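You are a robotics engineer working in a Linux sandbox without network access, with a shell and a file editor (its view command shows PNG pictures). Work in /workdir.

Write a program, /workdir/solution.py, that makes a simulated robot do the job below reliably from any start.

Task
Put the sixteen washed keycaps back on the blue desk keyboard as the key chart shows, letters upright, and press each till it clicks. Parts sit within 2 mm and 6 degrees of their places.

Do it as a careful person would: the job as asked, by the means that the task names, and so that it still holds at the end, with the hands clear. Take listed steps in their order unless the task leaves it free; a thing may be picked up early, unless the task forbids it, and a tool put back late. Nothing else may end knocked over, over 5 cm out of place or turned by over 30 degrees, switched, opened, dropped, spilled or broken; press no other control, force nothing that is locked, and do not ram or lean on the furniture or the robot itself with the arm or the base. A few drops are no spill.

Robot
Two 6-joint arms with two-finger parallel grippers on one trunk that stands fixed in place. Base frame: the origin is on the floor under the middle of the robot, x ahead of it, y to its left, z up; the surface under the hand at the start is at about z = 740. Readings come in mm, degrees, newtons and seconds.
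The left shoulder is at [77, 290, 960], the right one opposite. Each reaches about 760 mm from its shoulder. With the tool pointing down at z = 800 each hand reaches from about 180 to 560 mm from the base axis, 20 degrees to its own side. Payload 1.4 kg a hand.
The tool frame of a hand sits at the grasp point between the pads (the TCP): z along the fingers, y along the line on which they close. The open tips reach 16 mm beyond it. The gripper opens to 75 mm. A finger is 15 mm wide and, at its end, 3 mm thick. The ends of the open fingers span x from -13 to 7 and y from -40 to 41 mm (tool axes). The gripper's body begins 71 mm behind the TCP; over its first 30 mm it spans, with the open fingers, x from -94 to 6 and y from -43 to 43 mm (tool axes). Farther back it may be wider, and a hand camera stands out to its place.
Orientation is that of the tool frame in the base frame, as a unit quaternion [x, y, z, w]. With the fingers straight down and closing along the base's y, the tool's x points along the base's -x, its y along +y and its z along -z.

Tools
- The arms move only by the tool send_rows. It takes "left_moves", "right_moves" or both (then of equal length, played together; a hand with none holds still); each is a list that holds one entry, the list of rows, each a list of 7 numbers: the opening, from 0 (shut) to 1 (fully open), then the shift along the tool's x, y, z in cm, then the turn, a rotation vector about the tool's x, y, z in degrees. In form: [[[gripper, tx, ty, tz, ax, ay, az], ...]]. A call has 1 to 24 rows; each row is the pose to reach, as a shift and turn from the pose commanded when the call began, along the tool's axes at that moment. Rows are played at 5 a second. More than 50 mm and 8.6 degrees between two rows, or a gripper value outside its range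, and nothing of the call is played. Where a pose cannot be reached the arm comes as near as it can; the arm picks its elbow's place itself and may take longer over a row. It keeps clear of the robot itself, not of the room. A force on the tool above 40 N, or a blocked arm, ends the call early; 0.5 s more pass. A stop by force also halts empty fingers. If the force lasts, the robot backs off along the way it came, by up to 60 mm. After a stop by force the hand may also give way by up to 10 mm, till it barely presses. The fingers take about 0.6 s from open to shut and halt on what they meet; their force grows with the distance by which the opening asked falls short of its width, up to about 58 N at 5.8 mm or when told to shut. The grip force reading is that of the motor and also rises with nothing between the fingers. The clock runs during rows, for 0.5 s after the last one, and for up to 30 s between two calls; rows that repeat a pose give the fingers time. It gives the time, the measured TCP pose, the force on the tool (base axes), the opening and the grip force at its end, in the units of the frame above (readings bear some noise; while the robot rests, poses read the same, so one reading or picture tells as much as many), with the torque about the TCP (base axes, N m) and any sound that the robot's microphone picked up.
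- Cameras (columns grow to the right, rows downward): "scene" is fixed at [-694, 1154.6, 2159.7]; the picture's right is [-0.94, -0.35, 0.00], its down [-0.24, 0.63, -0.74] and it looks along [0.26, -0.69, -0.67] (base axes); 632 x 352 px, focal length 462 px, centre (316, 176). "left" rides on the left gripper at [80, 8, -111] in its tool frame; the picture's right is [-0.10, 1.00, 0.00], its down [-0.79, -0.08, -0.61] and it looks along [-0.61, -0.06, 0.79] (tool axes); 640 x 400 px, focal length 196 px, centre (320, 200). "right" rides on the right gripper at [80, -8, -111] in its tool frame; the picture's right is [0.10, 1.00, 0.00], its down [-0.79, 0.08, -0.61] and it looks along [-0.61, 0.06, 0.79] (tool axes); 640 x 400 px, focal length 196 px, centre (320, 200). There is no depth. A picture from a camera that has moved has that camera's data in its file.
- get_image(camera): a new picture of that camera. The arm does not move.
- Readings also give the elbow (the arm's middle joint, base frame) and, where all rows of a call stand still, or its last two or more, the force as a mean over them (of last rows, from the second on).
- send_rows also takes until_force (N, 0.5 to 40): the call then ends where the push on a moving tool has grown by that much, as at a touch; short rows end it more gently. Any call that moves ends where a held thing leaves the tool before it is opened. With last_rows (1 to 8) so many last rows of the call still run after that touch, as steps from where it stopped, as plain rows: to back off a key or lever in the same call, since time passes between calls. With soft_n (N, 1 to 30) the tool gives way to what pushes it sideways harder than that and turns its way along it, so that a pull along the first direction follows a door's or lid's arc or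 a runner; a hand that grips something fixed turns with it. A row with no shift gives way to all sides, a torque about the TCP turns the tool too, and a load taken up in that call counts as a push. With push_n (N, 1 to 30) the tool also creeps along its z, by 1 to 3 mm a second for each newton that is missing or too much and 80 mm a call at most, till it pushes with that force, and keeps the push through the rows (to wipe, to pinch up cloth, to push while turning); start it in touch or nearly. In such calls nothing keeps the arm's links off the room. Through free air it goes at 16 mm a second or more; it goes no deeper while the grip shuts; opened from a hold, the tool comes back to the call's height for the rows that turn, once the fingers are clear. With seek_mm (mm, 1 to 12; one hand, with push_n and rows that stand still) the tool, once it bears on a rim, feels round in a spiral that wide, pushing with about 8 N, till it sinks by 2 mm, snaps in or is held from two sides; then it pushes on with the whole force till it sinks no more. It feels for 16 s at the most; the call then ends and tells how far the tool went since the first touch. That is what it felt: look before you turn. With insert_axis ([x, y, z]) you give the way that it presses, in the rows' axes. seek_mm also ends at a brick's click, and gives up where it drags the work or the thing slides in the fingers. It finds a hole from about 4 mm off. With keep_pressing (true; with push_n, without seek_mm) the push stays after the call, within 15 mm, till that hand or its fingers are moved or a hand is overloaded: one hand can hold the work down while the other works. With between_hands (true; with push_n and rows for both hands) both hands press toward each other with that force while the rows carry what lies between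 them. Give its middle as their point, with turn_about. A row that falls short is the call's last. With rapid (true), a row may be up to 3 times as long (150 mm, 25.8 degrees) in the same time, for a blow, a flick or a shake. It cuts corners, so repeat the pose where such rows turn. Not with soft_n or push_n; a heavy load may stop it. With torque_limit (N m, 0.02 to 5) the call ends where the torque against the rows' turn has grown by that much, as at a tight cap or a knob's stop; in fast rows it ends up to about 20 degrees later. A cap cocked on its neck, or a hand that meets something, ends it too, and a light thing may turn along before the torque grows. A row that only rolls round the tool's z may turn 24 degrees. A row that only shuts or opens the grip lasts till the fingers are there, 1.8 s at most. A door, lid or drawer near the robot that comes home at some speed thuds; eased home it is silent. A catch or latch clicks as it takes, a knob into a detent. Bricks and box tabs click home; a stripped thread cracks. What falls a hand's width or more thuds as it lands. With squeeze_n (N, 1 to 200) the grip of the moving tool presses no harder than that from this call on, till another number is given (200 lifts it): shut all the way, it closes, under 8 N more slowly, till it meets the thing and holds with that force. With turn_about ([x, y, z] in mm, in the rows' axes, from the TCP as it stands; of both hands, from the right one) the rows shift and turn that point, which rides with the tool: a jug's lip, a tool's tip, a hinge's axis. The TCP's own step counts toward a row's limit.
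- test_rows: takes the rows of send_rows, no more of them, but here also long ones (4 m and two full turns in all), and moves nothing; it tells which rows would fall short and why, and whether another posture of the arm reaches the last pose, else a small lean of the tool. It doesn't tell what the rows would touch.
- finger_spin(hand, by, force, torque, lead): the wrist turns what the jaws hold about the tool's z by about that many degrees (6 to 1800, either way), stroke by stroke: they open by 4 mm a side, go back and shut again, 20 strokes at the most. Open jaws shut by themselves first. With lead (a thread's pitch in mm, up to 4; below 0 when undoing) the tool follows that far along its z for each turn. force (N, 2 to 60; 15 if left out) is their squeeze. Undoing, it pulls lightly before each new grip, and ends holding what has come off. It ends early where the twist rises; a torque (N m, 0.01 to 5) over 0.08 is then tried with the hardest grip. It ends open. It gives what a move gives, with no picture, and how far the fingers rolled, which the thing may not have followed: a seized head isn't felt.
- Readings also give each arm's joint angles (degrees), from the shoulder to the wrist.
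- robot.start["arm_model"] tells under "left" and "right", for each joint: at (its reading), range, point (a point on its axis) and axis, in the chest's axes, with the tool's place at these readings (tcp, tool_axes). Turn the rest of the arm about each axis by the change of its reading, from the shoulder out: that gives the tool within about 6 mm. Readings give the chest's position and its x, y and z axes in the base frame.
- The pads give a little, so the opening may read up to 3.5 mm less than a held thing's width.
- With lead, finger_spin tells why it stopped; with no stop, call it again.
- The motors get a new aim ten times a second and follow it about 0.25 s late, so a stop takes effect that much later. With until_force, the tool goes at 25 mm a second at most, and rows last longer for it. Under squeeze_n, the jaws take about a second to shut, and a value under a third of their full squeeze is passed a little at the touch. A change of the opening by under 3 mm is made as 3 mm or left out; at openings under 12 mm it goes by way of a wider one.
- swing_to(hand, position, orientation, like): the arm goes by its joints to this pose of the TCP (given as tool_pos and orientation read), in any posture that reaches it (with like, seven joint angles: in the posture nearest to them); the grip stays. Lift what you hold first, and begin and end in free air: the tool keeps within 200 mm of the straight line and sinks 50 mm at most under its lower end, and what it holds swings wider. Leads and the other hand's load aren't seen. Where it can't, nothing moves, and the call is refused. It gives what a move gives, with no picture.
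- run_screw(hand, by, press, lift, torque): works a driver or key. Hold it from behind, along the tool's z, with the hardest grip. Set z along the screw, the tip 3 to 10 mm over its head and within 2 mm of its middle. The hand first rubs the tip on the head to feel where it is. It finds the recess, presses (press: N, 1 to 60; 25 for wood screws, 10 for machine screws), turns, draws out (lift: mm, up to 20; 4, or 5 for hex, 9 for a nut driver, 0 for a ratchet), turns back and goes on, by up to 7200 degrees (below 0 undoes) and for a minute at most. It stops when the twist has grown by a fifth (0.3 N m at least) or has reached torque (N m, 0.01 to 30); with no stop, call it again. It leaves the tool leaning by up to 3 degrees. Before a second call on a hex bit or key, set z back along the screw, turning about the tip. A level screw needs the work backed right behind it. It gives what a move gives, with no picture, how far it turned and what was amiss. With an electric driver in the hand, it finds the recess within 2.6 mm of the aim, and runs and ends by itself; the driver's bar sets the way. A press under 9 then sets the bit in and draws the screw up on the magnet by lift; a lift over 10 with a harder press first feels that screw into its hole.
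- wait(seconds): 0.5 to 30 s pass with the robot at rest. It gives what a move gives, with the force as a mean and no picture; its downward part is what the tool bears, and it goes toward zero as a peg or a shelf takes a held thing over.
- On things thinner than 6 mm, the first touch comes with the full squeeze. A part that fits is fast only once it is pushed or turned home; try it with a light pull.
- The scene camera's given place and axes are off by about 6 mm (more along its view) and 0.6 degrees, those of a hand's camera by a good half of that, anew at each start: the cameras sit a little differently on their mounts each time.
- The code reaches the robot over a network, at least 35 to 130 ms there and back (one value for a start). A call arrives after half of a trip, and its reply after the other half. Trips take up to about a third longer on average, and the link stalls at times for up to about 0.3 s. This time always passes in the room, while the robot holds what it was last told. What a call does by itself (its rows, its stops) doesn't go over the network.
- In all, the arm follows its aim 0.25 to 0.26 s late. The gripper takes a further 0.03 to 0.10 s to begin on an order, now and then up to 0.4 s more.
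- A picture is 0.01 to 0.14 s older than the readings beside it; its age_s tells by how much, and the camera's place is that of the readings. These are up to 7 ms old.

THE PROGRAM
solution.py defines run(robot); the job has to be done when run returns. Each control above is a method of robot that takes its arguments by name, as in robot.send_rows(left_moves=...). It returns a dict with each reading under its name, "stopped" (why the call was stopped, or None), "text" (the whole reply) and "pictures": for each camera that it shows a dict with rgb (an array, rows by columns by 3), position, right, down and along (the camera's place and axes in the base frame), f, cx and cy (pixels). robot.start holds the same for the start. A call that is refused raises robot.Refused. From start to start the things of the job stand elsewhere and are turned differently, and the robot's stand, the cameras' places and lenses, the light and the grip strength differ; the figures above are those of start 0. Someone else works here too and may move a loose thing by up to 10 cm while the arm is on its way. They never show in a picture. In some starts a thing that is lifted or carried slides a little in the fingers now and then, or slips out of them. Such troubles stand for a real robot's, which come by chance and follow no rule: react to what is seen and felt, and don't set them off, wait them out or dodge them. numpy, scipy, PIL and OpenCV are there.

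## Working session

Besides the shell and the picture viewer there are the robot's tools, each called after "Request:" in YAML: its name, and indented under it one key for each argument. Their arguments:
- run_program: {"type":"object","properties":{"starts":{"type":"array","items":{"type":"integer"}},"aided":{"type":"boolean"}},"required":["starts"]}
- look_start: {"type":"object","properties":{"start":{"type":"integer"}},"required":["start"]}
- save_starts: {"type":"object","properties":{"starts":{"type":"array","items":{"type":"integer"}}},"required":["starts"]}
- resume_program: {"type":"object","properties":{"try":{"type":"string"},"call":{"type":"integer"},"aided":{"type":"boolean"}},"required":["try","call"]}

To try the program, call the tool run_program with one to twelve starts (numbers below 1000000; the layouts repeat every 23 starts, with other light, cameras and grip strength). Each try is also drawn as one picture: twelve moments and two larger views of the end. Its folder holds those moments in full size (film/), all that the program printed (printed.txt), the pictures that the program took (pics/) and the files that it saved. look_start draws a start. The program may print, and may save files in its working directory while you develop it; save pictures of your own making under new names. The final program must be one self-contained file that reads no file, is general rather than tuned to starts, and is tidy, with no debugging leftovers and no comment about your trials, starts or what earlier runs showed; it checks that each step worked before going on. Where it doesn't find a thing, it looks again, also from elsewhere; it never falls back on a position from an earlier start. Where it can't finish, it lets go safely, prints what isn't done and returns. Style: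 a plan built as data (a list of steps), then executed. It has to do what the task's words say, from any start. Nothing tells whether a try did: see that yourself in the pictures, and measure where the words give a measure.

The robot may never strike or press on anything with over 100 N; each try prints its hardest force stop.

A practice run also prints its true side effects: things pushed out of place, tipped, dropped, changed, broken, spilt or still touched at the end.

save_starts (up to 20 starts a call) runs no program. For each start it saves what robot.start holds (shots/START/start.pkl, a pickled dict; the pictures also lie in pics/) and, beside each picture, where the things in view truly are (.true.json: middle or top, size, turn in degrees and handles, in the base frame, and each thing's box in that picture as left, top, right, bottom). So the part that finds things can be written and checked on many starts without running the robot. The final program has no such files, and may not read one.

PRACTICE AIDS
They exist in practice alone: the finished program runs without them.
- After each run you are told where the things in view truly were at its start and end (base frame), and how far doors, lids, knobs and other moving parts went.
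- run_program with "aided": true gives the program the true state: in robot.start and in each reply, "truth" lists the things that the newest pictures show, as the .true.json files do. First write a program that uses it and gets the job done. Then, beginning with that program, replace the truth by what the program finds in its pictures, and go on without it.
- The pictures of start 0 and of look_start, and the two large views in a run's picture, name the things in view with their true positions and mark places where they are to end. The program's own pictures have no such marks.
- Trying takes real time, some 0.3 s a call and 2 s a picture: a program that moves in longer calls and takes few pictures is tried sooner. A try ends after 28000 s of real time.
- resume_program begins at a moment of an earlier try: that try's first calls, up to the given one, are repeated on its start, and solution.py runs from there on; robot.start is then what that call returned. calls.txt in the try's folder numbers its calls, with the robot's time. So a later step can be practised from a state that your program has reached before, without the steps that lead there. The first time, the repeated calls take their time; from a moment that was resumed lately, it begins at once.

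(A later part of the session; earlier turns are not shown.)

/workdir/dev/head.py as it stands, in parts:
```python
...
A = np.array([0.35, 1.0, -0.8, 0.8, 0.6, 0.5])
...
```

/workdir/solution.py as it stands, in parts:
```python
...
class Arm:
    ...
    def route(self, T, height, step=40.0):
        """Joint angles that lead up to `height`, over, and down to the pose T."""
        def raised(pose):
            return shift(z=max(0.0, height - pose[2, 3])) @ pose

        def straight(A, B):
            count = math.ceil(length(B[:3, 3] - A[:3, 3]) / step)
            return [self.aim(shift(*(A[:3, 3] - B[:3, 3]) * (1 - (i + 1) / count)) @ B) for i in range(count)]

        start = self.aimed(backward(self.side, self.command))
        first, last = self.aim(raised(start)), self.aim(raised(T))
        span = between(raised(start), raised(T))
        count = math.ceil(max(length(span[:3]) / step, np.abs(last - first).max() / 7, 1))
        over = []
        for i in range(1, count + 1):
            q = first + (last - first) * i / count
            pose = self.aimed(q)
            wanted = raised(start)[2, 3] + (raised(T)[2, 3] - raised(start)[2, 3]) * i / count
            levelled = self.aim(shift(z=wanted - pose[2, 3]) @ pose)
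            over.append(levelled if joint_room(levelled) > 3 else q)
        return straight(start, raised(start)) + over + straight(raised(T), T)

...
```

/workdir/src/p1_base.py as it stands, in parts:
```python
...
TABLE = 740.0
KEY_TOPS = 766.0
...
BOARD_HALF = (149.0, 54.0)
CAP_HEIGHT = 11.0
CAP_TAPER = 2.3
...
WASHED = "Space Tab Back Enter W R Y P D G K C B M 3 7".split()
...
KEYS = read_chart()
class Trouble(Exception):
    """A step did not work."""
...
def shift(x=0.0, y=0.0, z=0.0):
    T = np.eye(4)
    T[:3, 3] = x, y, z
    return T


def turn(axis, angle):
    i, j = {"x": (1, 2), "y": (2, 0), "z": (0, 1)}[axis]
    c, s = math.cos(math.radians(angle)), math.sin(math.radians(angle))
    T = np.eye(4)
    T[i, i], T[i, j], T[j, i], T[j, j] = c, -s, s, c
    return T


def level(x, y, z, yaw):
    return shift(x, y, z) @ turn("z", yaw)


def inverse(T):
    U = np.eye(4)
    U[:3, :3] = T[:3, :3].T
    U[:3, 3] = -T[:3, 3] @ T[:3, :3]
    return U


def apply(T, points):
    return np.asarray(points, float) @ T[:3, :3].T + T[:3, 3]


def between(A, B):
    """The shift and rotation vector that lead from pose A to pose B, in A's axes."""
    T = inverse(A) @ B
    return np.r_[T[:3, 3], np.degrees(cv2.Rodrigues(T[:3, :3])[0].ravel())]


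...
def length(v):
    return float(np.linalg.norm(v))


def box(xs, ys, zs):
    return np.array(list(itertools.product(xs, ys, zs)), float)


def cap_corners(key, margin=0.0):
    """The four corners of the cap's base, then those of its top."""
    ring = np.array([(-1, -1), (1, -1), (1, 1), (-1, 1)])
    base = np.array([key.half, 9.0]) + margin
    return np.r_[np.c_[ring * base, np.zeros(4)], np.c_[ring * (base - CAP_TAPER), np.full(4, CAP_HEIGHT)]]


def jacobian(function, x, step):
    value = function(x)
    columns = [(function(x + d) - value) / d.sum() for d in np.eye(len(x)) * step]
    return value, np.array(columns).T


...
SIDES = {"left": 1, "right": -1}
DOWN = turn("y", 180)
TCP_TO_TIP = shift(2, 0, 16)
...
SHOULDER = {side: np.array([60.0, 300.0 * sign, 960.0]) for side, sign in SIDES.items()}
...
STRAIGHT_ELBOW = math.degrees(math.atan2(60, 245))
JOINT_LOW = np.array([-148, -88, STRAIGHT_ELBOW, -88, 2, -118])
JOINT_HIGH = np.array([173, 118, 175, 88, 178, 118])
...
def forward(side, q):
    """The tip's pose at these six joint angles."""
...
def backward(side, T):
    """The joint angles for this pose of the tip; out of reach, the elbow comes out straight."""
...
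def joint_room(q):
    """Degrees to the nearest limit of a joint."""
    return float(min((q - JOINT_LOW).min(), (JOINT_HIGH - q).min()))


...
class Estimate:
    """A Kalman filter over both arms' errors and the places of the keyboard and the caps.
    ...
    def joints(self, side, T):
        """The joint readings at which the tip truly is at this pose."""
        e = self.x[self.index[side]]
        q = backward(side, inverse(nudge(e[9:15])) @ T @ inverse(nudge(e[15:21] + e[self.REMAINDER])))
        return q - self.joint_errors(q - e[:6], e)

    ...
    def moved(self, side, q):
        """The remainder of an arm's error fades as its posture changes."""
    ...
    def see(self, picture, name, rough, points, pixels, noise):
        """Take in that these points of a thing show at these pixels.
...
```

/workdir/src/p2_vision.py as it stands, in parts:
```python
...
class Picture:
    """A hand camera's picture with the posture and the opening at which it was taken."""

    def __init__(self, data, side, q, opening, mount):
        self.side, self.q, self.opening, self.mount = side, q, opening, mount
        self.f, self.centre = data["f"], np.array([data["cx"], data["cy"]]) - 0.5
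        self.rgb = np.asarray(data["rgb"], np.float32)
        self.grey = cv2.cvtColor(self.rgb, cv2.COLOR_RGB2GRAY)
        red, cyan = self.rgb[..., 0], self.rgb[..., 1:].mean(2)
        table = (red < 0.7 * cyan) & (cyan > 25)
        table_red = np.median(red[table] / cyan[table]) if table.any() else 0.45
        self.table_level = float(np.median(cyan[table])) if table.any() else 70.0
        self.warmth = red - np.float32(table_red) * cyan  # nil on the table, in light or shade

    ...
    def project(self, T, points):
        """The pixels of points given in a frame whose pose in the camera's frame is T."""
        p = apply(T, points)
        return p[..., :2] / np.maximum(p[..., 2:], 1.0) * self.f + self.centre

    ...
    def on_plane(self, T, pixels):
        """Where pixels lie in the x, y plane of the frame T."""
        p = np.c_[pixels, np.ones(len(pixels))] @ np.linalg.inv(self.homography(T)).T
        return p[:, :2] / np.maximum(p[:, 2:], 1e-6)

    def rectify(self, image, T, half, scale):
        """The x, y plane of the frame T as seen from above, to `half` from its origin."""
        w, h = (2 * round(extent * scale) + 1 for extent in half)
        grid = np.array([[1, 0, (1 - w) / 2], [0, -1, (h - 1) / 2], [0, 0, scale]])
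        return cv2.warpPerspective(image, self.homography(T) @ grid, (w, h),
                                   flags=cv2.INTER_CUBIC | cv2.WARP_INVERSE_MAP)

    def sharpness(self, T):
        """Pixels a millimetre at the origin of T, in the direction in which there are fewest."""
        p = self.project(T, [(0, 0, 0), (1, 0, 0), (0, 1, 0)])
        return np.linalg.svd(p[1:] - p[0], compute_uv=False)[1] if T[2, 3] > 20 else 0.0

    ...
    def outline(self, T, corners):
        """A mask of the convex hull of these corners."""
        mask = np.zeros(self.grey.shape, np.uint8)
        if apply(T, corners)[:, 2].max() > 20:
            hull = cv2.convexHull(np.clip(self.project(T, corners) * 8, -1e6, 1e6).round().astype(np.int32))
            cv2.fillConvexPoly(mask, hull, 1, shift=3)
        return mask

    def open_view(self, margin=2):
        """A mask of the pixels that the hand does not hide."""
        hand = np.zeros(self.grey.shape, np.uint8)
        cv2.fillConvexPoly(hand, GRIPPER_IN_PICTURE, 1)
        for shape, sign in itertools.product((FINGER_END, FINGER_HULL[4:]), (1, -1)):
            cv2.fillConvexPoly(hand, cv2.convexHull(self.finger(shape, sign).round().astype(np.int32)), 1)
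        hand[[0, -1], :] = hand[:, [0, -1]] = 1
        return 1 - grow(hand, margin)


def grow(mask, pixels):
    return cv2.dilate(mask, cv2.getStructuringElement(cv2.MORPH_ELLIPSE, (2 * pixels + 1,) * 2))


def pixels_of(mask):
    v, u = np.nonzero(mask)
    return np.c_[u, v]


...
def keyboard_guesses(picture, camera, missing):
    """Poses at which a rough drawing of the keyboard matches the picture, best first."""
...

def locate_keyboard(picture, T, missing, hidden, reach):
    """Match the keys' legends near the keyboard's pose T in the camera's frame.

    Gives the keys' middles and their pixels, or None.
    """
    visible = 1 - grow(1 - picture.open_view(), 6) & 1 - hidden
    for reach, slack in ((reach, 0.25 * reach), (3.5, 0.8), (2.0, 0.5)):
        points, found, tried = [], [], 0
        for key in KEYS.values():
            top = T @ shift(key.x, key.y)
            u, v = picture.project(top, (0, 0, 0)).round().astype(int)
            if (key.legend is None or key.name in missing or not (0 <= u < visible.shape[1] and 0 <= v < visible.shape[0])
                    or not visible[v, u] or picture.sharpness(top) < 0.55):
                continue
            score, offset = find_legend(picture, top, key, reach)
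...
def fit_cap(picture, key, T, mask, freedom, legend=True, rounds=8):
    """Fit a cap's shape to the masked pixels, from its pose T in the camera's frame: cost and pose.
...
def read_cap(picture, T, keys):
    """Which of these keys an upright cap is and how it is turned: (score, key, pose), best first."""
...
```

View /tmp/a.png

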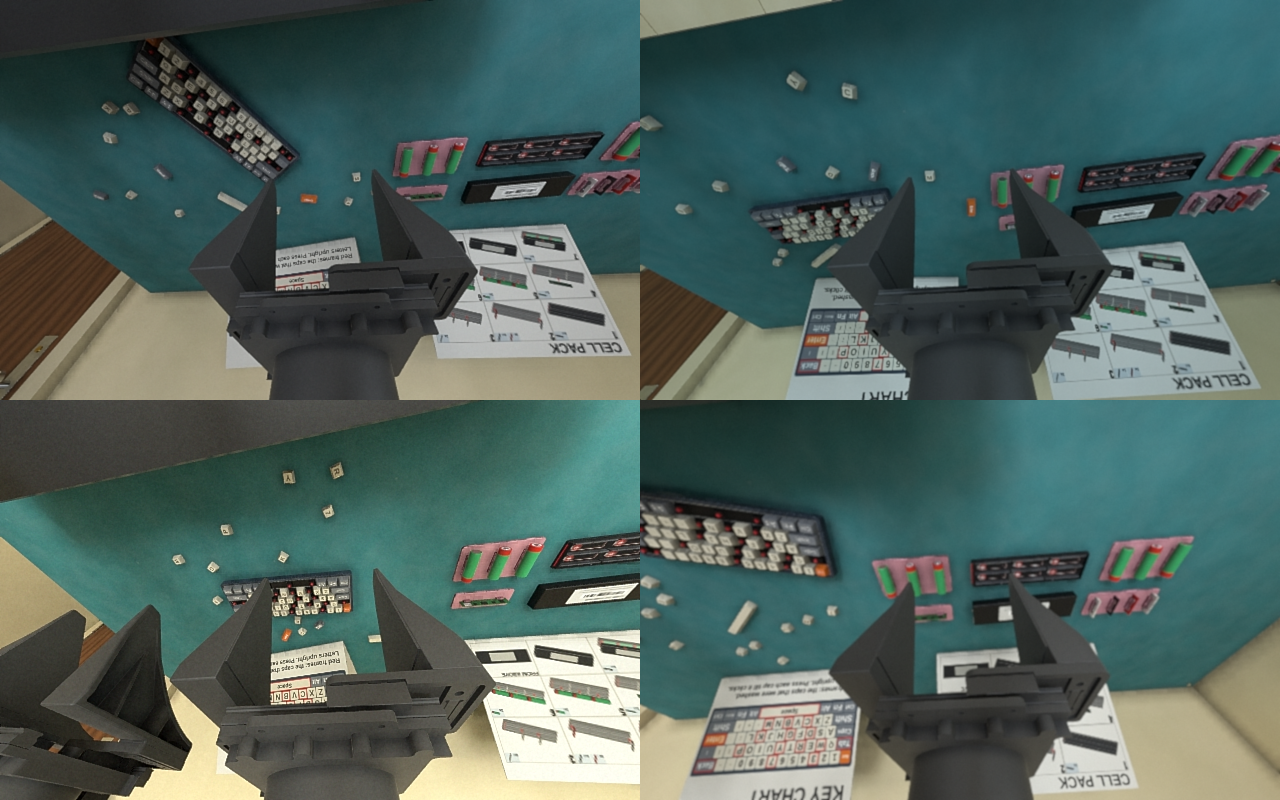

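```bash
cd /workdir && cp -r src src_v1 && python3 - <<'EOF'
import re
p='src/p2_vision.py'; s=open(p).read()
s=s.replace('''    """A hand camera's picture with the posture and the opening at which it was taken."""

    def __init__(self, data, side, q, opening, mount):
        self.side, self.q, self.opening, self.mount = side, q, opening, mount
''','''    """A hand camera's picture with the posture, the opening and the load at which it was taken."""

    def __init__(self, data, side, q, opening, mount, load=None):
        self.side, self.q, self.opening, self.mount, self.load = side, q, opening, mount, load
''')
s=s.replace('''        """A mask of the pixels that the hand does not hide."""
        hand = np.zeros(self.grey.shape, np.uint8)
''','''        """A mask of the pixels that the hand and its load do not hide."""
        hand = np.zeros(self.grey.shape, np.uint8)
        if self.load:
            hand = grow(self.outline(inverse(self.mount) @ self.load.pose, cap_corners(self.load.key)), 3)
''')
s=s.replace("def locate_keyboard(picture, T, missing, hidden, reach):","def locate_keyboard(picture, T, missing, reach):")
s=s.replace("    visible = 1 - grow(1 - picture.open_view(), 6) & 1 - hidden\n","    visible = picture.open_view(8)\n")
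open(p,'w').write(s)
EOF
cat > src/p3_scene.py <<'EOF'

# ---------------------------------------------------------------- what the pictures have shown

WORK_AREA = ((140, 740), (-500, 500))
MAP_FRAME, MAP_HALF, MAP_SCALE = shift(440, 0, TABLE), (400, 600), 0.2
BOARD_BOX = box((-BOARD_HALF[0], BOARD_HALF[0]), (-BOARD_HALF[1], BOARD_HALF[1]), (TABLE - KEY_TOPS, -8))
KEYS_BOX = box((-141, 141), (-46, 46), (0,))
SIDE_TILT = 90 + math.degrees(math.atan2(CAP_TAPER, CAP_HEIGHT))

Blob = namedtuple("Blob", "place size mask")


def on_table(key, T):
    """The same pose, raised or lowered till the cap touches the table."""
    return shift(z=TABLE - apply(T, cap_corners(key))[:, 2].min()) @ T


def middle(T):
    """The middle of a cap with this pose."""
    return apply(T, (0, 0, CAP_HEIGHT / 2))


def tilt(T):
    return math.degrees(math.acos(max(-1.0, min(1.0, T[2, 2]))))


def upright(T):
    return tilt(T) < 30


class Scene:
    """The keyboard, the caps that lie on the table, bare table, and spots where something unread lies."""

    def __init__(self):
        self.estimate = Estimate()
        self.has_keyboard = False
        self.seated = set()
        self.lying = set()
        self.fallen = set()  # caps that may have come to rest on any face
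        self.unread = []
        self.bare = np.zeros([2 * round(half * MAP_SCALE) + 1 for half in MAP_HALF[::-1]], bool)

    def pose(self, name):
        return self.estimate.pose(name)

    def place(self, name):
        """Where the cap is, or was last."""
        return middle(self.pose(name))[:2]

    def slot(self, key):
        """The cap's pose when it is home."""
        return self.pose("keyboard") @ shift(key.x, key.y, -CAP_HEIGHT)

    def camera(self, picture):
        return self.estimate.tip(picture.side, picture.q) @ picture.mount

    def in_camera(self, picture, T):
        return inverse(self.camera(picture)) @ T

    def is_bare(self, points):
        """Whether the table under each point has been seen bare."""
        x, y = (np.asarray(points)[..., :2] - MAP_FRAME[:2, 3]).T * MAP_SCALE
        rows, columns = self.bare.shape
        return self.bare[np.clip(np.rint(rows // 2 - y), 0, rows - 1).astype(int),
                         np.clip(np.rint(columns // 2 + x), 0, columns - 1).astype(int)]

    def see_keyboard(self, picture, search=True):
        """Fix the keyboard from its legends; with `search`, wherever in the picture it may be."""
        missing = set(WASHED) - self.seated

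        def guesses():
            if self.has_keyboard:
                yield self.pose("keyboard"), False
            if search:
                yield from ((T, True) for T in keyboard_guesses(picture, self.camera(picture), missing))

        for T, anew in guesses():
            match = locate_keyboard(picture, self.in_camera(picture, T), missing, 12 if anew else 8)
            if match and (not anew or len(match[0]) >= 10) and self.estimate.see(picture, "keyboard", T, *match, 0.3):
                self.has_keyboard = True
                return True
        return False

    def table_view(self, picture):
        """A mask of the pixels that neither the hand nor the keyboard hides."""
        board = picture.outline(self.in_camera(picture, self.pose("keyboard")), np.r_[BOARD_BOX, KEYS_BOX])
        return picture.open_view() & 1 - grow(board, 2)

    def map_table(self, picture):
        """Note where the picture shows the table bare, and where it shows something on it."""
        frame = self.in_camera(picture, MAP_FRAME)
        view, warm = self.table_view(picture), grow(picture.warm(), 1)
        y, x = np.indices(self.bare.shape) / MAP_SCALE
        near = np.hypot(x - MAP_HALF[0] - inverse(frame)[0, 3], MAP_HALF[1] - y - inverse(frame)[1, 3])
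        seen = (picture.rectify(view, frame, MAP_HALF, MAP_SCALE) > 0) & (near < 1.3 * inverse(frame)[2, 3])
        self.bare[seen] = picture.rectify(warm, frame, MAP_HALF, MAP_SCALE)[seen] == 0

    def blobs(self, picture):
        """Patches of a cap's size that are not of the table's colour."""
        view = self.table_view(picture)
        warm = picture.warm() & view
        count, labels, stats, _ = cv2.connectedComponentsWithStats(warm)
        plane = self.in_camera(picture, shift(z=TABLE + CAP_HEIGHT / 2))
        for i in range(1, count):
            if not 15 < stats[i, cv2.CC_STAT_AREA] < 9000:
                continue
            mask = (labels == i).astype(np.uint8)
            place, sides, _ = cv2.minAreaRect(picture.on_plane(plane, pixels_of(mask)).astype(np.float32))
            if 9 < min(sides) < 55 and max(sides) < 150 and all(a < p < b for p, (a, b) in zip(place, WORK_AREA)):
                yield Blob(np.array(place), max(sides), grow(mask, 4) & view & (1 - grow(warm - mask, 1)))

    def fit_resting(self, picture, key, T, mask, legend=True, rounds=8):
        """Fit a cap that keeps the same face on the table: cost and pose, both poses in the camera."""
        up = self.camera(picture)[2, :3] @ T[:3, :3]
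        freedom = [(3, 0, 0, 0, 0, 0), (0, 3, 0, 0, 0, 0), (0, 0, 3, 0, 0, 0), (0, 0, 0, *(20 * up))]
        return fit_cap(picture, key, T, mask, freedom, legend and up[2] > 0.9, rounds)

    def fit_blob(self, picture, blob, key, rest, turns):
        """Fit the cap, tilted as `rest` and turned by about one of `turns`, to the blob."""
        def start(yaw):
            T = on_table(key, turn("z", yaw) @ rest)
            return self.in_camera(picture, shift(*(blob.place - middle(T)[:2])) @ T)

        starts = [self.fit_resting(picture, key, start(yaw), blob.mask, False, 0) for yaw in turns]
        return self.fit_resting(picture, key, min(starts, key=lambda fit: fit[0])[1], blob.mask, False)

    def read_blob(self, picture, blob):
        """The upright cap that this blob is and its pose in the camera, or None."""
        fits = []
        for half in {KEYS[name].half for name in WASHED}:
            keys = [KEYS[name] for name in WASHED if KEYS[name].half == half]
            if -4 < blob.size - 2 * half < 16:
                turns = range(0, 90, 15) if half < 10 else range(0, 180, 10 if half < 30 else 4)
                fits.append((*self.fit_blob(picture, blob, keys[0], np.eye(4), turns), keys))
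        for cost, T, keys in sorted(fits, key=lambda f: f[0]):
            if cost > 0.5:
                break
            if keys[0].legend is None:
                return keys[0], T
            (best, key, T), (second, _, _) = read_cap(picture, T, keys)[:2]
            if best > 0.75 and 1 - second > 1.5 * (1 - best):
                return key, T
        return None

    def see_cap(self, picture, key, T, mask):
        """Fix a cap on the table, given its rough pose in the camera."""
        cost, T = self.fit_resting(picture, key, T, mask)
        if cost > 0.6:
            return False
        seen = self.camera(picture) @ T
        if key.name in self.lying and key.legend is None and seen[:3, 0] @ self.pose(key.name)[:3, 0] < 0:
            T, seen = T @ turn("z", 180), seen @ turn("z", 180)
        points = cap_corners(key)[:4] * 0.4 + (0, 0, CAP_HEIGHT / 2)
        if not self.estimate.see(picture, key.name, on_table(key, seen), points, picture.project(T, points), 0.5):
            return False
        self.lying = {name for name in self.lying if length(self.place(name) - self.place(key.name)) > 9} | {key.name}
        return True

    def legible(self, picture, place):
        return picture.sharpness(self.in_camera(picture, shift(*place, TABLE + CAP_HEIGHT))) > 0.72

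    def see_table(self, picture):
        """Read the caps that show well enough, and note the other blobs; give the names that were read."""
        self.map_table(picture)
        read = set()
        for blob in self.blobs(picture):
            reading = self.read_blob(picture, blob) if self.legible(picture, blob.place) else None
            if reading and reading[0].name not in self.seated and self.see_cap(picture, *reading, blob.mask):
                read.add(reading[0].name)
            elif all(length(blob.place - spot) > 20 for spot in self.unread):
                self.unread.append(blob.place)
        around = box((-5, 0, 5), (-5, 0, 5), (0,))[:, :2]
        self.lying = {name for name in self.lying if not self.is_bare(self.place(name) + around).all()}
        self.unread = [spot for spot in self.unread if not self.is_bare(spot + around).all()
                       and all(length(spot - self.place(name)) > 20 for name in self.lying)]
        self.fallen -= read
        return read

    def track_cap(self, picture, key):
        """Fix a cap that should still be within a few millimetres of its known place."""
        T = self.in_camera(picture, self.pose(key.name))
        view, warm = self.table_view(picture), picture.warm()
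        near = picture.outline(T, cap_corners(key, 4))
        _, labels = cv2.connectedComponents(warm & view)
        counts = np.bincount(labels[(near & warm & view) > 0], minlength=1)
        mask = (labels == counts.argmax()).astype(np.uint8) & warm
        mask = grow(mask, 4) & grow(near, 6) & view & (1 - grow(warm - mask, 1))
        return counts.max() > 40 and self.see_cap(picture, key, T, mask)
EOF
cat > src/p4_arm.py <<'EOF'


# ---------------------------------------------------------------- moving an arm

FULL_OPENING = 75.0
STIFFNESS = np.array([80, 80, 80, 15, 10, 10])  # N m a radian
DITHER = np.array([0.45, 1.0, -0.75, 0.65, 0.7, 0.65])  # about each joint's play under friction

Load = namedtuple("Load", "key grasp pose")  # pose: the cap's, in the tip's frame


class Lost(Trouble):
    """The cap is no longer between the fingers."""


def pose_from(rotation, position):
    T = np.eye(4)
    T[:3, :3], T[:3, 3] = rotation.as_matrix(), position
    return T


class Arm:
    """One arm with its gripper and camera."""

    def __init__(self, robot, side, estimate):
        self.robot, self.side, self.estimate = robot, side, estimate
        self.command = self.read(robot.start)
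        self.asked_opening = self.opening
        self.droop = np.array([0.0, 0.0, -1.5])
        self.load = None
        self.clicked = False
        self.parked = False
        data = robot.start["pictures"][side]
        axes = Rotation.from_matrix(np.array([data["right"], data["down"], data["along"]]).T)
        self.mount = inverse(self.command) @ pose_from(axes, data["position"])

    def read(self, reply):
        tcp = pose_from(Rotation.from_quat(reply[f"{self.side}_orientation"]), reply[f"{self.side}_tool_pos"])
        self.q = backward(self.side, tcp @ TCP_TO_TIP)
        self.opening = reply[f"{self.side}_opening"]
        self.estimate.moved(self.side, self.q)
        return tcp @ TCP_TO_TIP

    def tip(self):
        return self.estimate.tip(self.side, self.q)

    def look(self):
        data = self.robot.get_image(camera=self.side)["pictures"][self.side]
        return Picture(data, self.side, self.q, self.opening, self.mount, self.load)

    def rows(self, postures):
        """The rows that lead from the commanded pose through these joint angles."""
        start = self.command @ inverse(TCP_TO_TIP)
        steps = (between(start, forward(self.side, q) @ inverse(TCP_TO_TIP)) for q in postures)
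        grip = min(self.asked_opening / FULL_OPENING, 1.0)
        return {f"{self.side}_moves": [[[grip, *map(float, v[:3] / 10), *map(float, v[3:])] for v in steps]]}

    def play(self, postures, **options):
        """Pass through these joint angles, with rows between those that lie far apart."""
        path, last = [], backward(self.side, self.command)
        for q in postures:
            step = between(forward(self.side, last), forward(self.side, q))
            count = math.ceil(max(length(step[:3]) / 42, length(step[3:]) / 7.5, np.abs(q - last).max() / 12, 1))
            path += [last + (q - last) * (i + 1) / count for i in range(count)]
            last = q
        self.parked = False
        try:
            reply = self.robot.send_rows(**self.rows(path[:24]), **options)
        except self.robot.Refused as refusal:
            raise Trouble(f"a move was refused: {refusal}") from refusal
        measured, text, end = self.read(reply), reply["text"], forward(self.side, path[:24][-1])
        self.clicked |= "snap" in text or "click" in text
        self.command = measured if reply["stopped"] or "is now the measured one" in text else end
        if self.load and self.asked_opening == 0 and ("left the tool" in text or self.opening < 8):
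            raise Lost("it slipped from the fingers")
        if reply["stopped"] or length(between(measured, end)[:3]) > 70:
            raise Trouble(reply["stopped"] or "the arm could not go there")
        if path[24:]:
            self.play(path[24:], **options)

    def set_opening(self, opening, **options):
        self.asked_opening = opening
        self.play([backward(self.side, self.command)] * 3, **options)

    def aim(self, T):
        """The joint angles to command for the tip to come to this pose."""
        return np.clip(self.estimate.joints(self.side, shift(*-self.droop) @ T), JOINT_LOW + 2, JOINT_HIGH - 1)

    def aimed(self, q):
        """The pose to which the tip comes when these joint angles are commanded."""
        return shift(*self.droop) @ self.estimate.tip(self.side, q)

    def route(self, T, height, step=40.0):
        """Joint angles that lead up to `height`, over, and down to the pose T."""
        def raised(pose):
            return shift(z=max(0.0, height - pose[2, 3])) @ pose

        def straight(A, B):
            count = math.ceil(length(B[:3, 3] - A[:3, 3]) / step)
            return [self.aim(shift(*(A[:3, 3] - B[:3, 3]) * (1 - (i + 1) / count)) @ B) for i in range(count)]

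        start = self.aimed(backward(self.side, self.command))
        first, last = self.aim(raised(start)), self.aim(raised(T))
        span = between(raised(start), raised(T))
        count = math.ceil(max(length(span[:3]) / step, np.abs(last - first).max() / 7, 1))
        over = []
        for i in range(1, count + 1):
            q = first + (last - first) * i / count
            pose = self.aimed(q)
            wanted = raised(start)[2, 3] + (raised(T)[2, 3] - raised(start)[2, 3]) * i / count
            levelled = self.aim(shift(z=wanted - pose[2, 3]) @ pose)
            over.append(levelled if joint_room(levelled) > 3 else q)
        return straight(start, raised(start)) + over + straight(raised(T), T)

    def travel(self, T, height=0.0, step=40.0):
        self.play(self.route(T, height, step))

    def rise(self, height, step=10.0):
        """Straight up to this height, if the tip is below it."""
        if self.tip()[2, 3] < height - 3:
            self.travel(shift(z=height - self.tip()[2, 3]) @ self.tip(), step=step)

    def shake(self, q, amplitude=2.3, **options):
        """Command these joint angles with a fading dither, so that friction does not hold the joints back."""
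        swings = [q + DITHER * (-1) ** i * a for i, a in enumerate(np.linspace(amplitude, 0.4, 12))]
        self.play([q, *swings, q], **options)

    def settle(self, T, tolerance, tries, point=(0, 0, 0)):
        """Bring a point of the hand to where it is at pose T, within this tolerance (level, vertical)."""
        for _ in range(tries):
            self.shake(self.aim(T))
            miss = apply(self.tip(), point) - apply(T, point)
            self.droop = np.clip(self.droop + miss * (0.7 if length(miss) > 3 else 0.35), -10, 10)
            if length(miss[:2]) < tolerance[0] and abs(miss[2]) < tolerance[1]:
                return True
        return False

    def push(self, T, force, **options):
        """Push straight down on what holds the tip at pose T."""
        q = self.aim(T)
        _, J = jacobian(lambda angles: forward(self.side, angles)[2:3, 3], q, 0.01)
        give = -force * J[0] * math.degrees(1) ** 2 / 1000 / STIFFNESS
        self.shake(q + give, 1.3, **options)
EOF
cat > src/p5_plan.py <<'EOF'


# ---------------------------------------------------------------- choosing grasps and viewpoints

GRIP_HEIGHT = 5.5  # of the fingers' lowest edge over the cap's base
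FINGER_ROOM = 4.5  # beside a cap, for each open finger
HOVER = 45.0
CARRY_HEIGHT = KEY_TOPS + 14
TRAVEL_HEIGHT = 805.0
PITCHES = (0, 12, -12, 20, -20, 27, -27, 33, -33, 38, 43, 47)
CAMERA_AT_TIP = np.array([78.0, 0.0, -127.0])
HAND_BODY = np.r_[box((4, -46, -96), (-48, 0, 48), (-87, -120)), box((-5, -87), (-40, 40), (-190, -260)),
                  CAMERA_AT_TIP + box((-22, 22), (-30, 0, 30), (-20, 14)), box((30,), (-20, 20), (-110,))]
TRUNK = (shift(0, 0, 900), (140, 370, 60))

Grasp = namedtuple("Grasp", "side hold width pitch skew")  # hold: the tip's pose in the cap's frame
Move = namedtuple("Move", "cost grasp goal")  # goal: the cap's pose when it is let go


def lowest_edge(pitch):
    """The point of the fingers' ends that meets a cap's sloping sides."""
    return np.array([5 * np.clip(pitch / 12, -1, 1), 0, 0])


def hand_points(opening):
    """Points on the outside of the hand, in the tip's frame."""
    fingers = [(x, sign * (opening / 2 + thickness), -up)
               for up, thickness in ((0, 2.6), (8, 3.8), (16, 5), (24, 6.3), (40, 11), (60, 19))
               for x in (5, -up / 2, -5 - up) for sign in (1, -1)]
    return np.r_[fingers, HAND_BODY]


def box_distance(points, T, half):
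    """The distance from the nearest of the points to a box with its middle at T."""
    outside = np.abs(apply(inverse(T), points)) - half
    return float((np.linalg.norm(np.maximum(outside, 0), axis=1) + np.minimum(outside.max(1), 0)).min())


def shortfall(value, least, ample):
    """A cost that rises from 0 at `ample` to 1 at `least`, and is infinite below."""
    return math.inf if value < least else max(0.0, (ample - value) / (ample - least)) ** 2


def pick_pose(T, grasp):
    """The tip's pose for gripping a cap that lies at T; the closing fingers undo a skew."""
    return T @ turn("z", grasp.skew) @ grasp.hold


def pick_opening(grasp):
    skew = math.radians(abs(grasp.skew))
    return grasp.width * (math.cos(skew) + math.sin(skew)) + 2 * FINGER_ROOM


def same_grasp(a, b):
    return a.side == b.side and length(between(a.hold, b.hold)[3:]) < 45


def grasps(key, T):
    """Ways to hold a cap that lies at T by two opposite sides."""
    for side, yaw, pitch in itertools.product(SIDES, (0, 90, 180, 270), PITCHES):
        width = 2 * key.half if yaw % 180 else 18.0
        across = (T @ turn("z", yaw))[:3, 1]
        if width > 45 or abs(across[2]) > 0.3:
            continue
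        if upright(T):
            hold = level(0, 0, GRIP_HEIGHT, yaw) @ turn("y", 180 - pitch) @ shift(*-lowest_edge(pitch))
        else:
            frame = level(*apply(T, (0, 0, 1)), math.degrees(math.atan2(-across[0], across[1])))
            hold = inverse(T) @ frame @ turn("y", 180 - pitch) @ shift(z=3.5)
        yield Grasp(side, hold, width, pitch, 0)


def grasp_cost(grasp):
    return (grasp.pitch / 25) ** 2 + 0.3 * (grasp.pitch != 0) + 0.4 * (grasp.width > 19) + abs(grasp.skew) / 10


def resting(key, T):
    """A cap with the orientation of T on the table, over the origin."""
    return on_table(key, shift(*-middle(T)) @ T)


def tumbles(key, T, grasp):
    """Tilts in which to let go of an overturned cap so that it falls on a face nearer its base."""
    goal, slack = (SIDE_TILT, 22) if tilt(T) > 150 else (0, 42)
    for pitch in PITCHES:
        rest = resting(key, pick_pose(T, grasp) @ turn("y", grasp.pitch - pitch) @ inverse(grasp.hold))
        if abs(tilt(rest) - goal) < slack:
            lowest = apply(rest @ grasp.hold, hand_points(grasp.width)[:6])[:, 2].min()
            cost = 4 * ((tilt(rest) - goal) / slack) ** 2 + (pitch / 30) ** 2
            yield cost, shift(z=max(1.0, TABLE + 3 - lowest)) @ rest


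class Planner:
    """Rates poses of the hands for reach and clearance, and picks the next move of a cap."""

    def __init__(self, scene):
        self.scene = scene

    def reach_cost(self, side, T):
        q = self.scene.estimate.joints(side, T)
        across = -SIDES[side] * T[1, 3]
        return (shortfall(joint_room(q), 5, 15) + 2 * shortfall(q[2] - STRAIGHT_ELBOW, 20, 50)
                + shortfall(260 - across, 0, 160))

    def pose_cost(self, side, T, opening, name=None, on_keyboard=False):
        """How awkward it is to come down to this pose; the cap `name` is no obstacle."""
        cost = self.reach_cost(side, T)
        if cost == math.inf:
            return cost
        cost = max(cost, self.reach_cost(side, shift(z=HOVER) @ T))
        points = apply(T, hand_points(opening))
        body = points[-len(HAND_BODY):]
        cost += shortfall(body[:, 2].min() - TABLE, 8, 30) + shortfall(points[:, 2].min() - TABLE, 1, 2)
        cost += 2 * shortfall(box_distance(np.r_[body, body + (0, 0, HOVER)], *TRUNK), 8, 30)
        if not self.scene.has_keyboard or cost == math.inf:
            return cost
        board = self.scene.pose("keyboard") @ shift(z=-13)
        cost += shortfall(box_distance(body, board, (*BOARD_HALF, 13)), 3, 20)
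        if on_keyboard:
            return cost
        cost += 2 * shortfall(box_distance(points, board, (*BOARD_HALF, 13)), -2, 8)
        for other in self.scene.lying - {name}:
            place = self.scene.pose(other) @ shift(z=CAP_HEIGHT / 2)
            if length(place[:2, 3] - T[:2, 3]) < 220:
                cost += 2 * shortfall(box_distance(points, place, (KEYS[other].half, 9, 5.5)), -4, 6)
        low = points[(points[:, 2] < TABLE + 45) & (np.linalg.norm(points[:, :2] - T[:2, 3], axis=1) > 25)]
        return cost + 0.1 * np.count_nonzero(~self.scene.is_bare(low))

    def pick_cost(self, key, T, grasp):
        return self.pose_cost(grasp.side, pick_pose(T, grasp), pick_opening(grasp), key.name)

    def is_free(self, key, spot):
        """Whether there is bare table all round the spot, away from the keyboard and the other caps."""
        room = key.half + 22
        ring = box(np.linspace(-room, room, 7), np.linspace(-room, room, 7), (0,))[:, :2]
        ring = ring[np.linalg.norm(ring, axis=1) <= room + 1]
        return (box_distance([(*spot, KEY_TOPS)], self.scene.pose("keyboard"), (*BOARD_HALF, 1)) > room + 10
                and self.scene.is_bare(spot + ring).all()
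                and all(length(spot - self.scene.place(other)) > room + KEYS[other].half
                        for other in self.scene.lying - {key.name}))

    def free_spots(self, key, *places):
        """Free spots with what it costs to go by them between these places, cheapest first."""
        spots = [spot for spot in box(range(240, 580, 30), range(-360, 361, 30), (0,))[:, :2] if self.is_free(key, spot)]
        return sorted(((sum(length(spot - place) for place in places) / 400, spot) for spot in spots), key=first)

    def best_spot(self, key, spots, rest, needs, limit=math.inf):
        """The cheapest way to stand the cap as `rest` on a spot, so that it suits the grasps `needs`."""
        best = limit, None
        for way, spot in spots:
            for yaw in range(0, 360, 30) if way < best[0] else ():
                cost, goal = way, level(*spot, 0, yaw) @ rest
                for grasp in needs:
                    cost += self.pick_cost(key, goal, grasp) if cost < best[0] else 0
                if cost < best[0]:
                    best = cost, goal
        return best

    def endings(self, key, T, grasp):
        """What a grasp can achieve: the stem for an upright cap, else a tumble; with the costs."""
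        if not upright(T):
            return list(tumbles(key, T, grasp))
        slots = [self.scene.slot(key) @ turn("z", yaw) for yaw in ((0, 180) if key.legend is None else (0,))]
        return [(2 * grasp_cost(grasp) + self.pose_cost(grasp.side, slot @ grasp.hold, grasp.width, on_keyboard=True), slot)
                for slot in slots]

    def next_move(self, key, avoid=()):
        """The cheapest next move: straight to an ending, or to a free spot from which one can be reached."""
        T, best = self.scene.pose(key.name), Move(math.inf, None, None)
        spots = self.free_spots(key, T[:2, 3], self.scene.slot(key)[:2, 3])
        picks, ends, moves = [], [], []
        for grasp in grasps(key, T):
            doubt = 2 * sum(same_grasp(grasp, other) for other in avoid)
            pick = self.pick_cost(key, T, grasp) + doubt
            picks.append((pick + grasp_cost(grasp) / 2, grasp))
            for cost, goal in self.endings(key, T, grasp):
                ends.append((cost + doubt, grasp))
                moves.append(Move(pick + cost, grasp, goal))
            if key.half < 10 and grasp.pitch > 25 and upright(T):
                for skewed in (grasp._replace(skew=skew) for skew in (-28, -14, 14, 28)):
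                    picks.append((self.pick_cost(key, T, skewed) + doubt + grasp_cost(skewed) / 2, skewed))
        for cost, grasp, goal in cheapest(moves, 6):
            if not upright(T):
                more, goal = self.best_spot(key, spots, goal, [grasp], best.cost - cost)
                cost += more
            if goal is not None and cost < best.cost:
                best = Move(cost, grasp, goal)
        for (pick, now), (end, later) in itertools.product(cheapest(picks, 4), cheapest(ends, 4)):
            cost = pick + end + 2
            more, goal = self.best_spot(key, spots, resting(key, T), [later, now._replace(skew=0)], best.cost - cost)
            if goal is not None:
                best = Move(cost + more, now, goal)
        if best.grasp is None:
            raise Trouble("no hand can bring it to its stem")
        return best

    def viewpoints(self, spot, height):
        """Sides and poses from which a hand's camera looks down on the spot, best first."""
        views = []
        for side, swing, back in itertools.product(SIDES, (0, -45, 45, -90, 90), range(0, 200, 30)):
            out = np.asarray(spot, float) - SHOULDER[side][:2]
            yaw = math.degrees(math.atan2(out[1], out[0])) + swing
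            T = level(*(spot - back * out / length(out)), height, yaw) @ shift(28) @ DOWN
            cost = self.pose_cost(side, T, FULL_OPENING, on_keyboard=True) + back / 40 + abs(swing) / 90
            views.append((cost, side, swing, T))
        best = {}
        for cost, side, swing, T in cheapest(views, len(views)):
            best.setdefault((side, swing), (cost, side, T))
        return list(best.values())
EOF
python3 - <<'EOF'
p='/workdir/src/p1_base.py'; s=open(p).read()
s=s.replace('''def box(xs, ys, zs):''','''def first(option):
    return option[0]


def cheapest(options, count):
    """Of options that begin with their cost, so many of the cheapest that are possible at all."""
    return sorted((option for option in options if option[0] < math.inf), key=first)[:count]


def box(xs, ys, zs):''')
open(p,'w').write(s)
p='/workdir/src/p4_arm.py'; s=open(p).read()
s=s.replace("first, last = self.aim(raised(start)), self.aim(raised(T))","begin, end = self.aim(raised(start)), self.aim(raised(T))").replace("np.abs(last - first).max() / 7","np.abs(end - begin).max() / 7").replace("q = first + (last - first) * i / count","q = begin + (end - begin) * i / count")
open(p,'w').write(s)
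EOF
grep -n "reach" dev/base1.py dev/base0.py dev/head.py | head; grep -rh "out of reach" runs/*/printed.txt runs/*/out.txt 2>/dev/null | cut -c1-400 | sort | uniq -c | sort -rn | head -5
```

```text
(no output)
```

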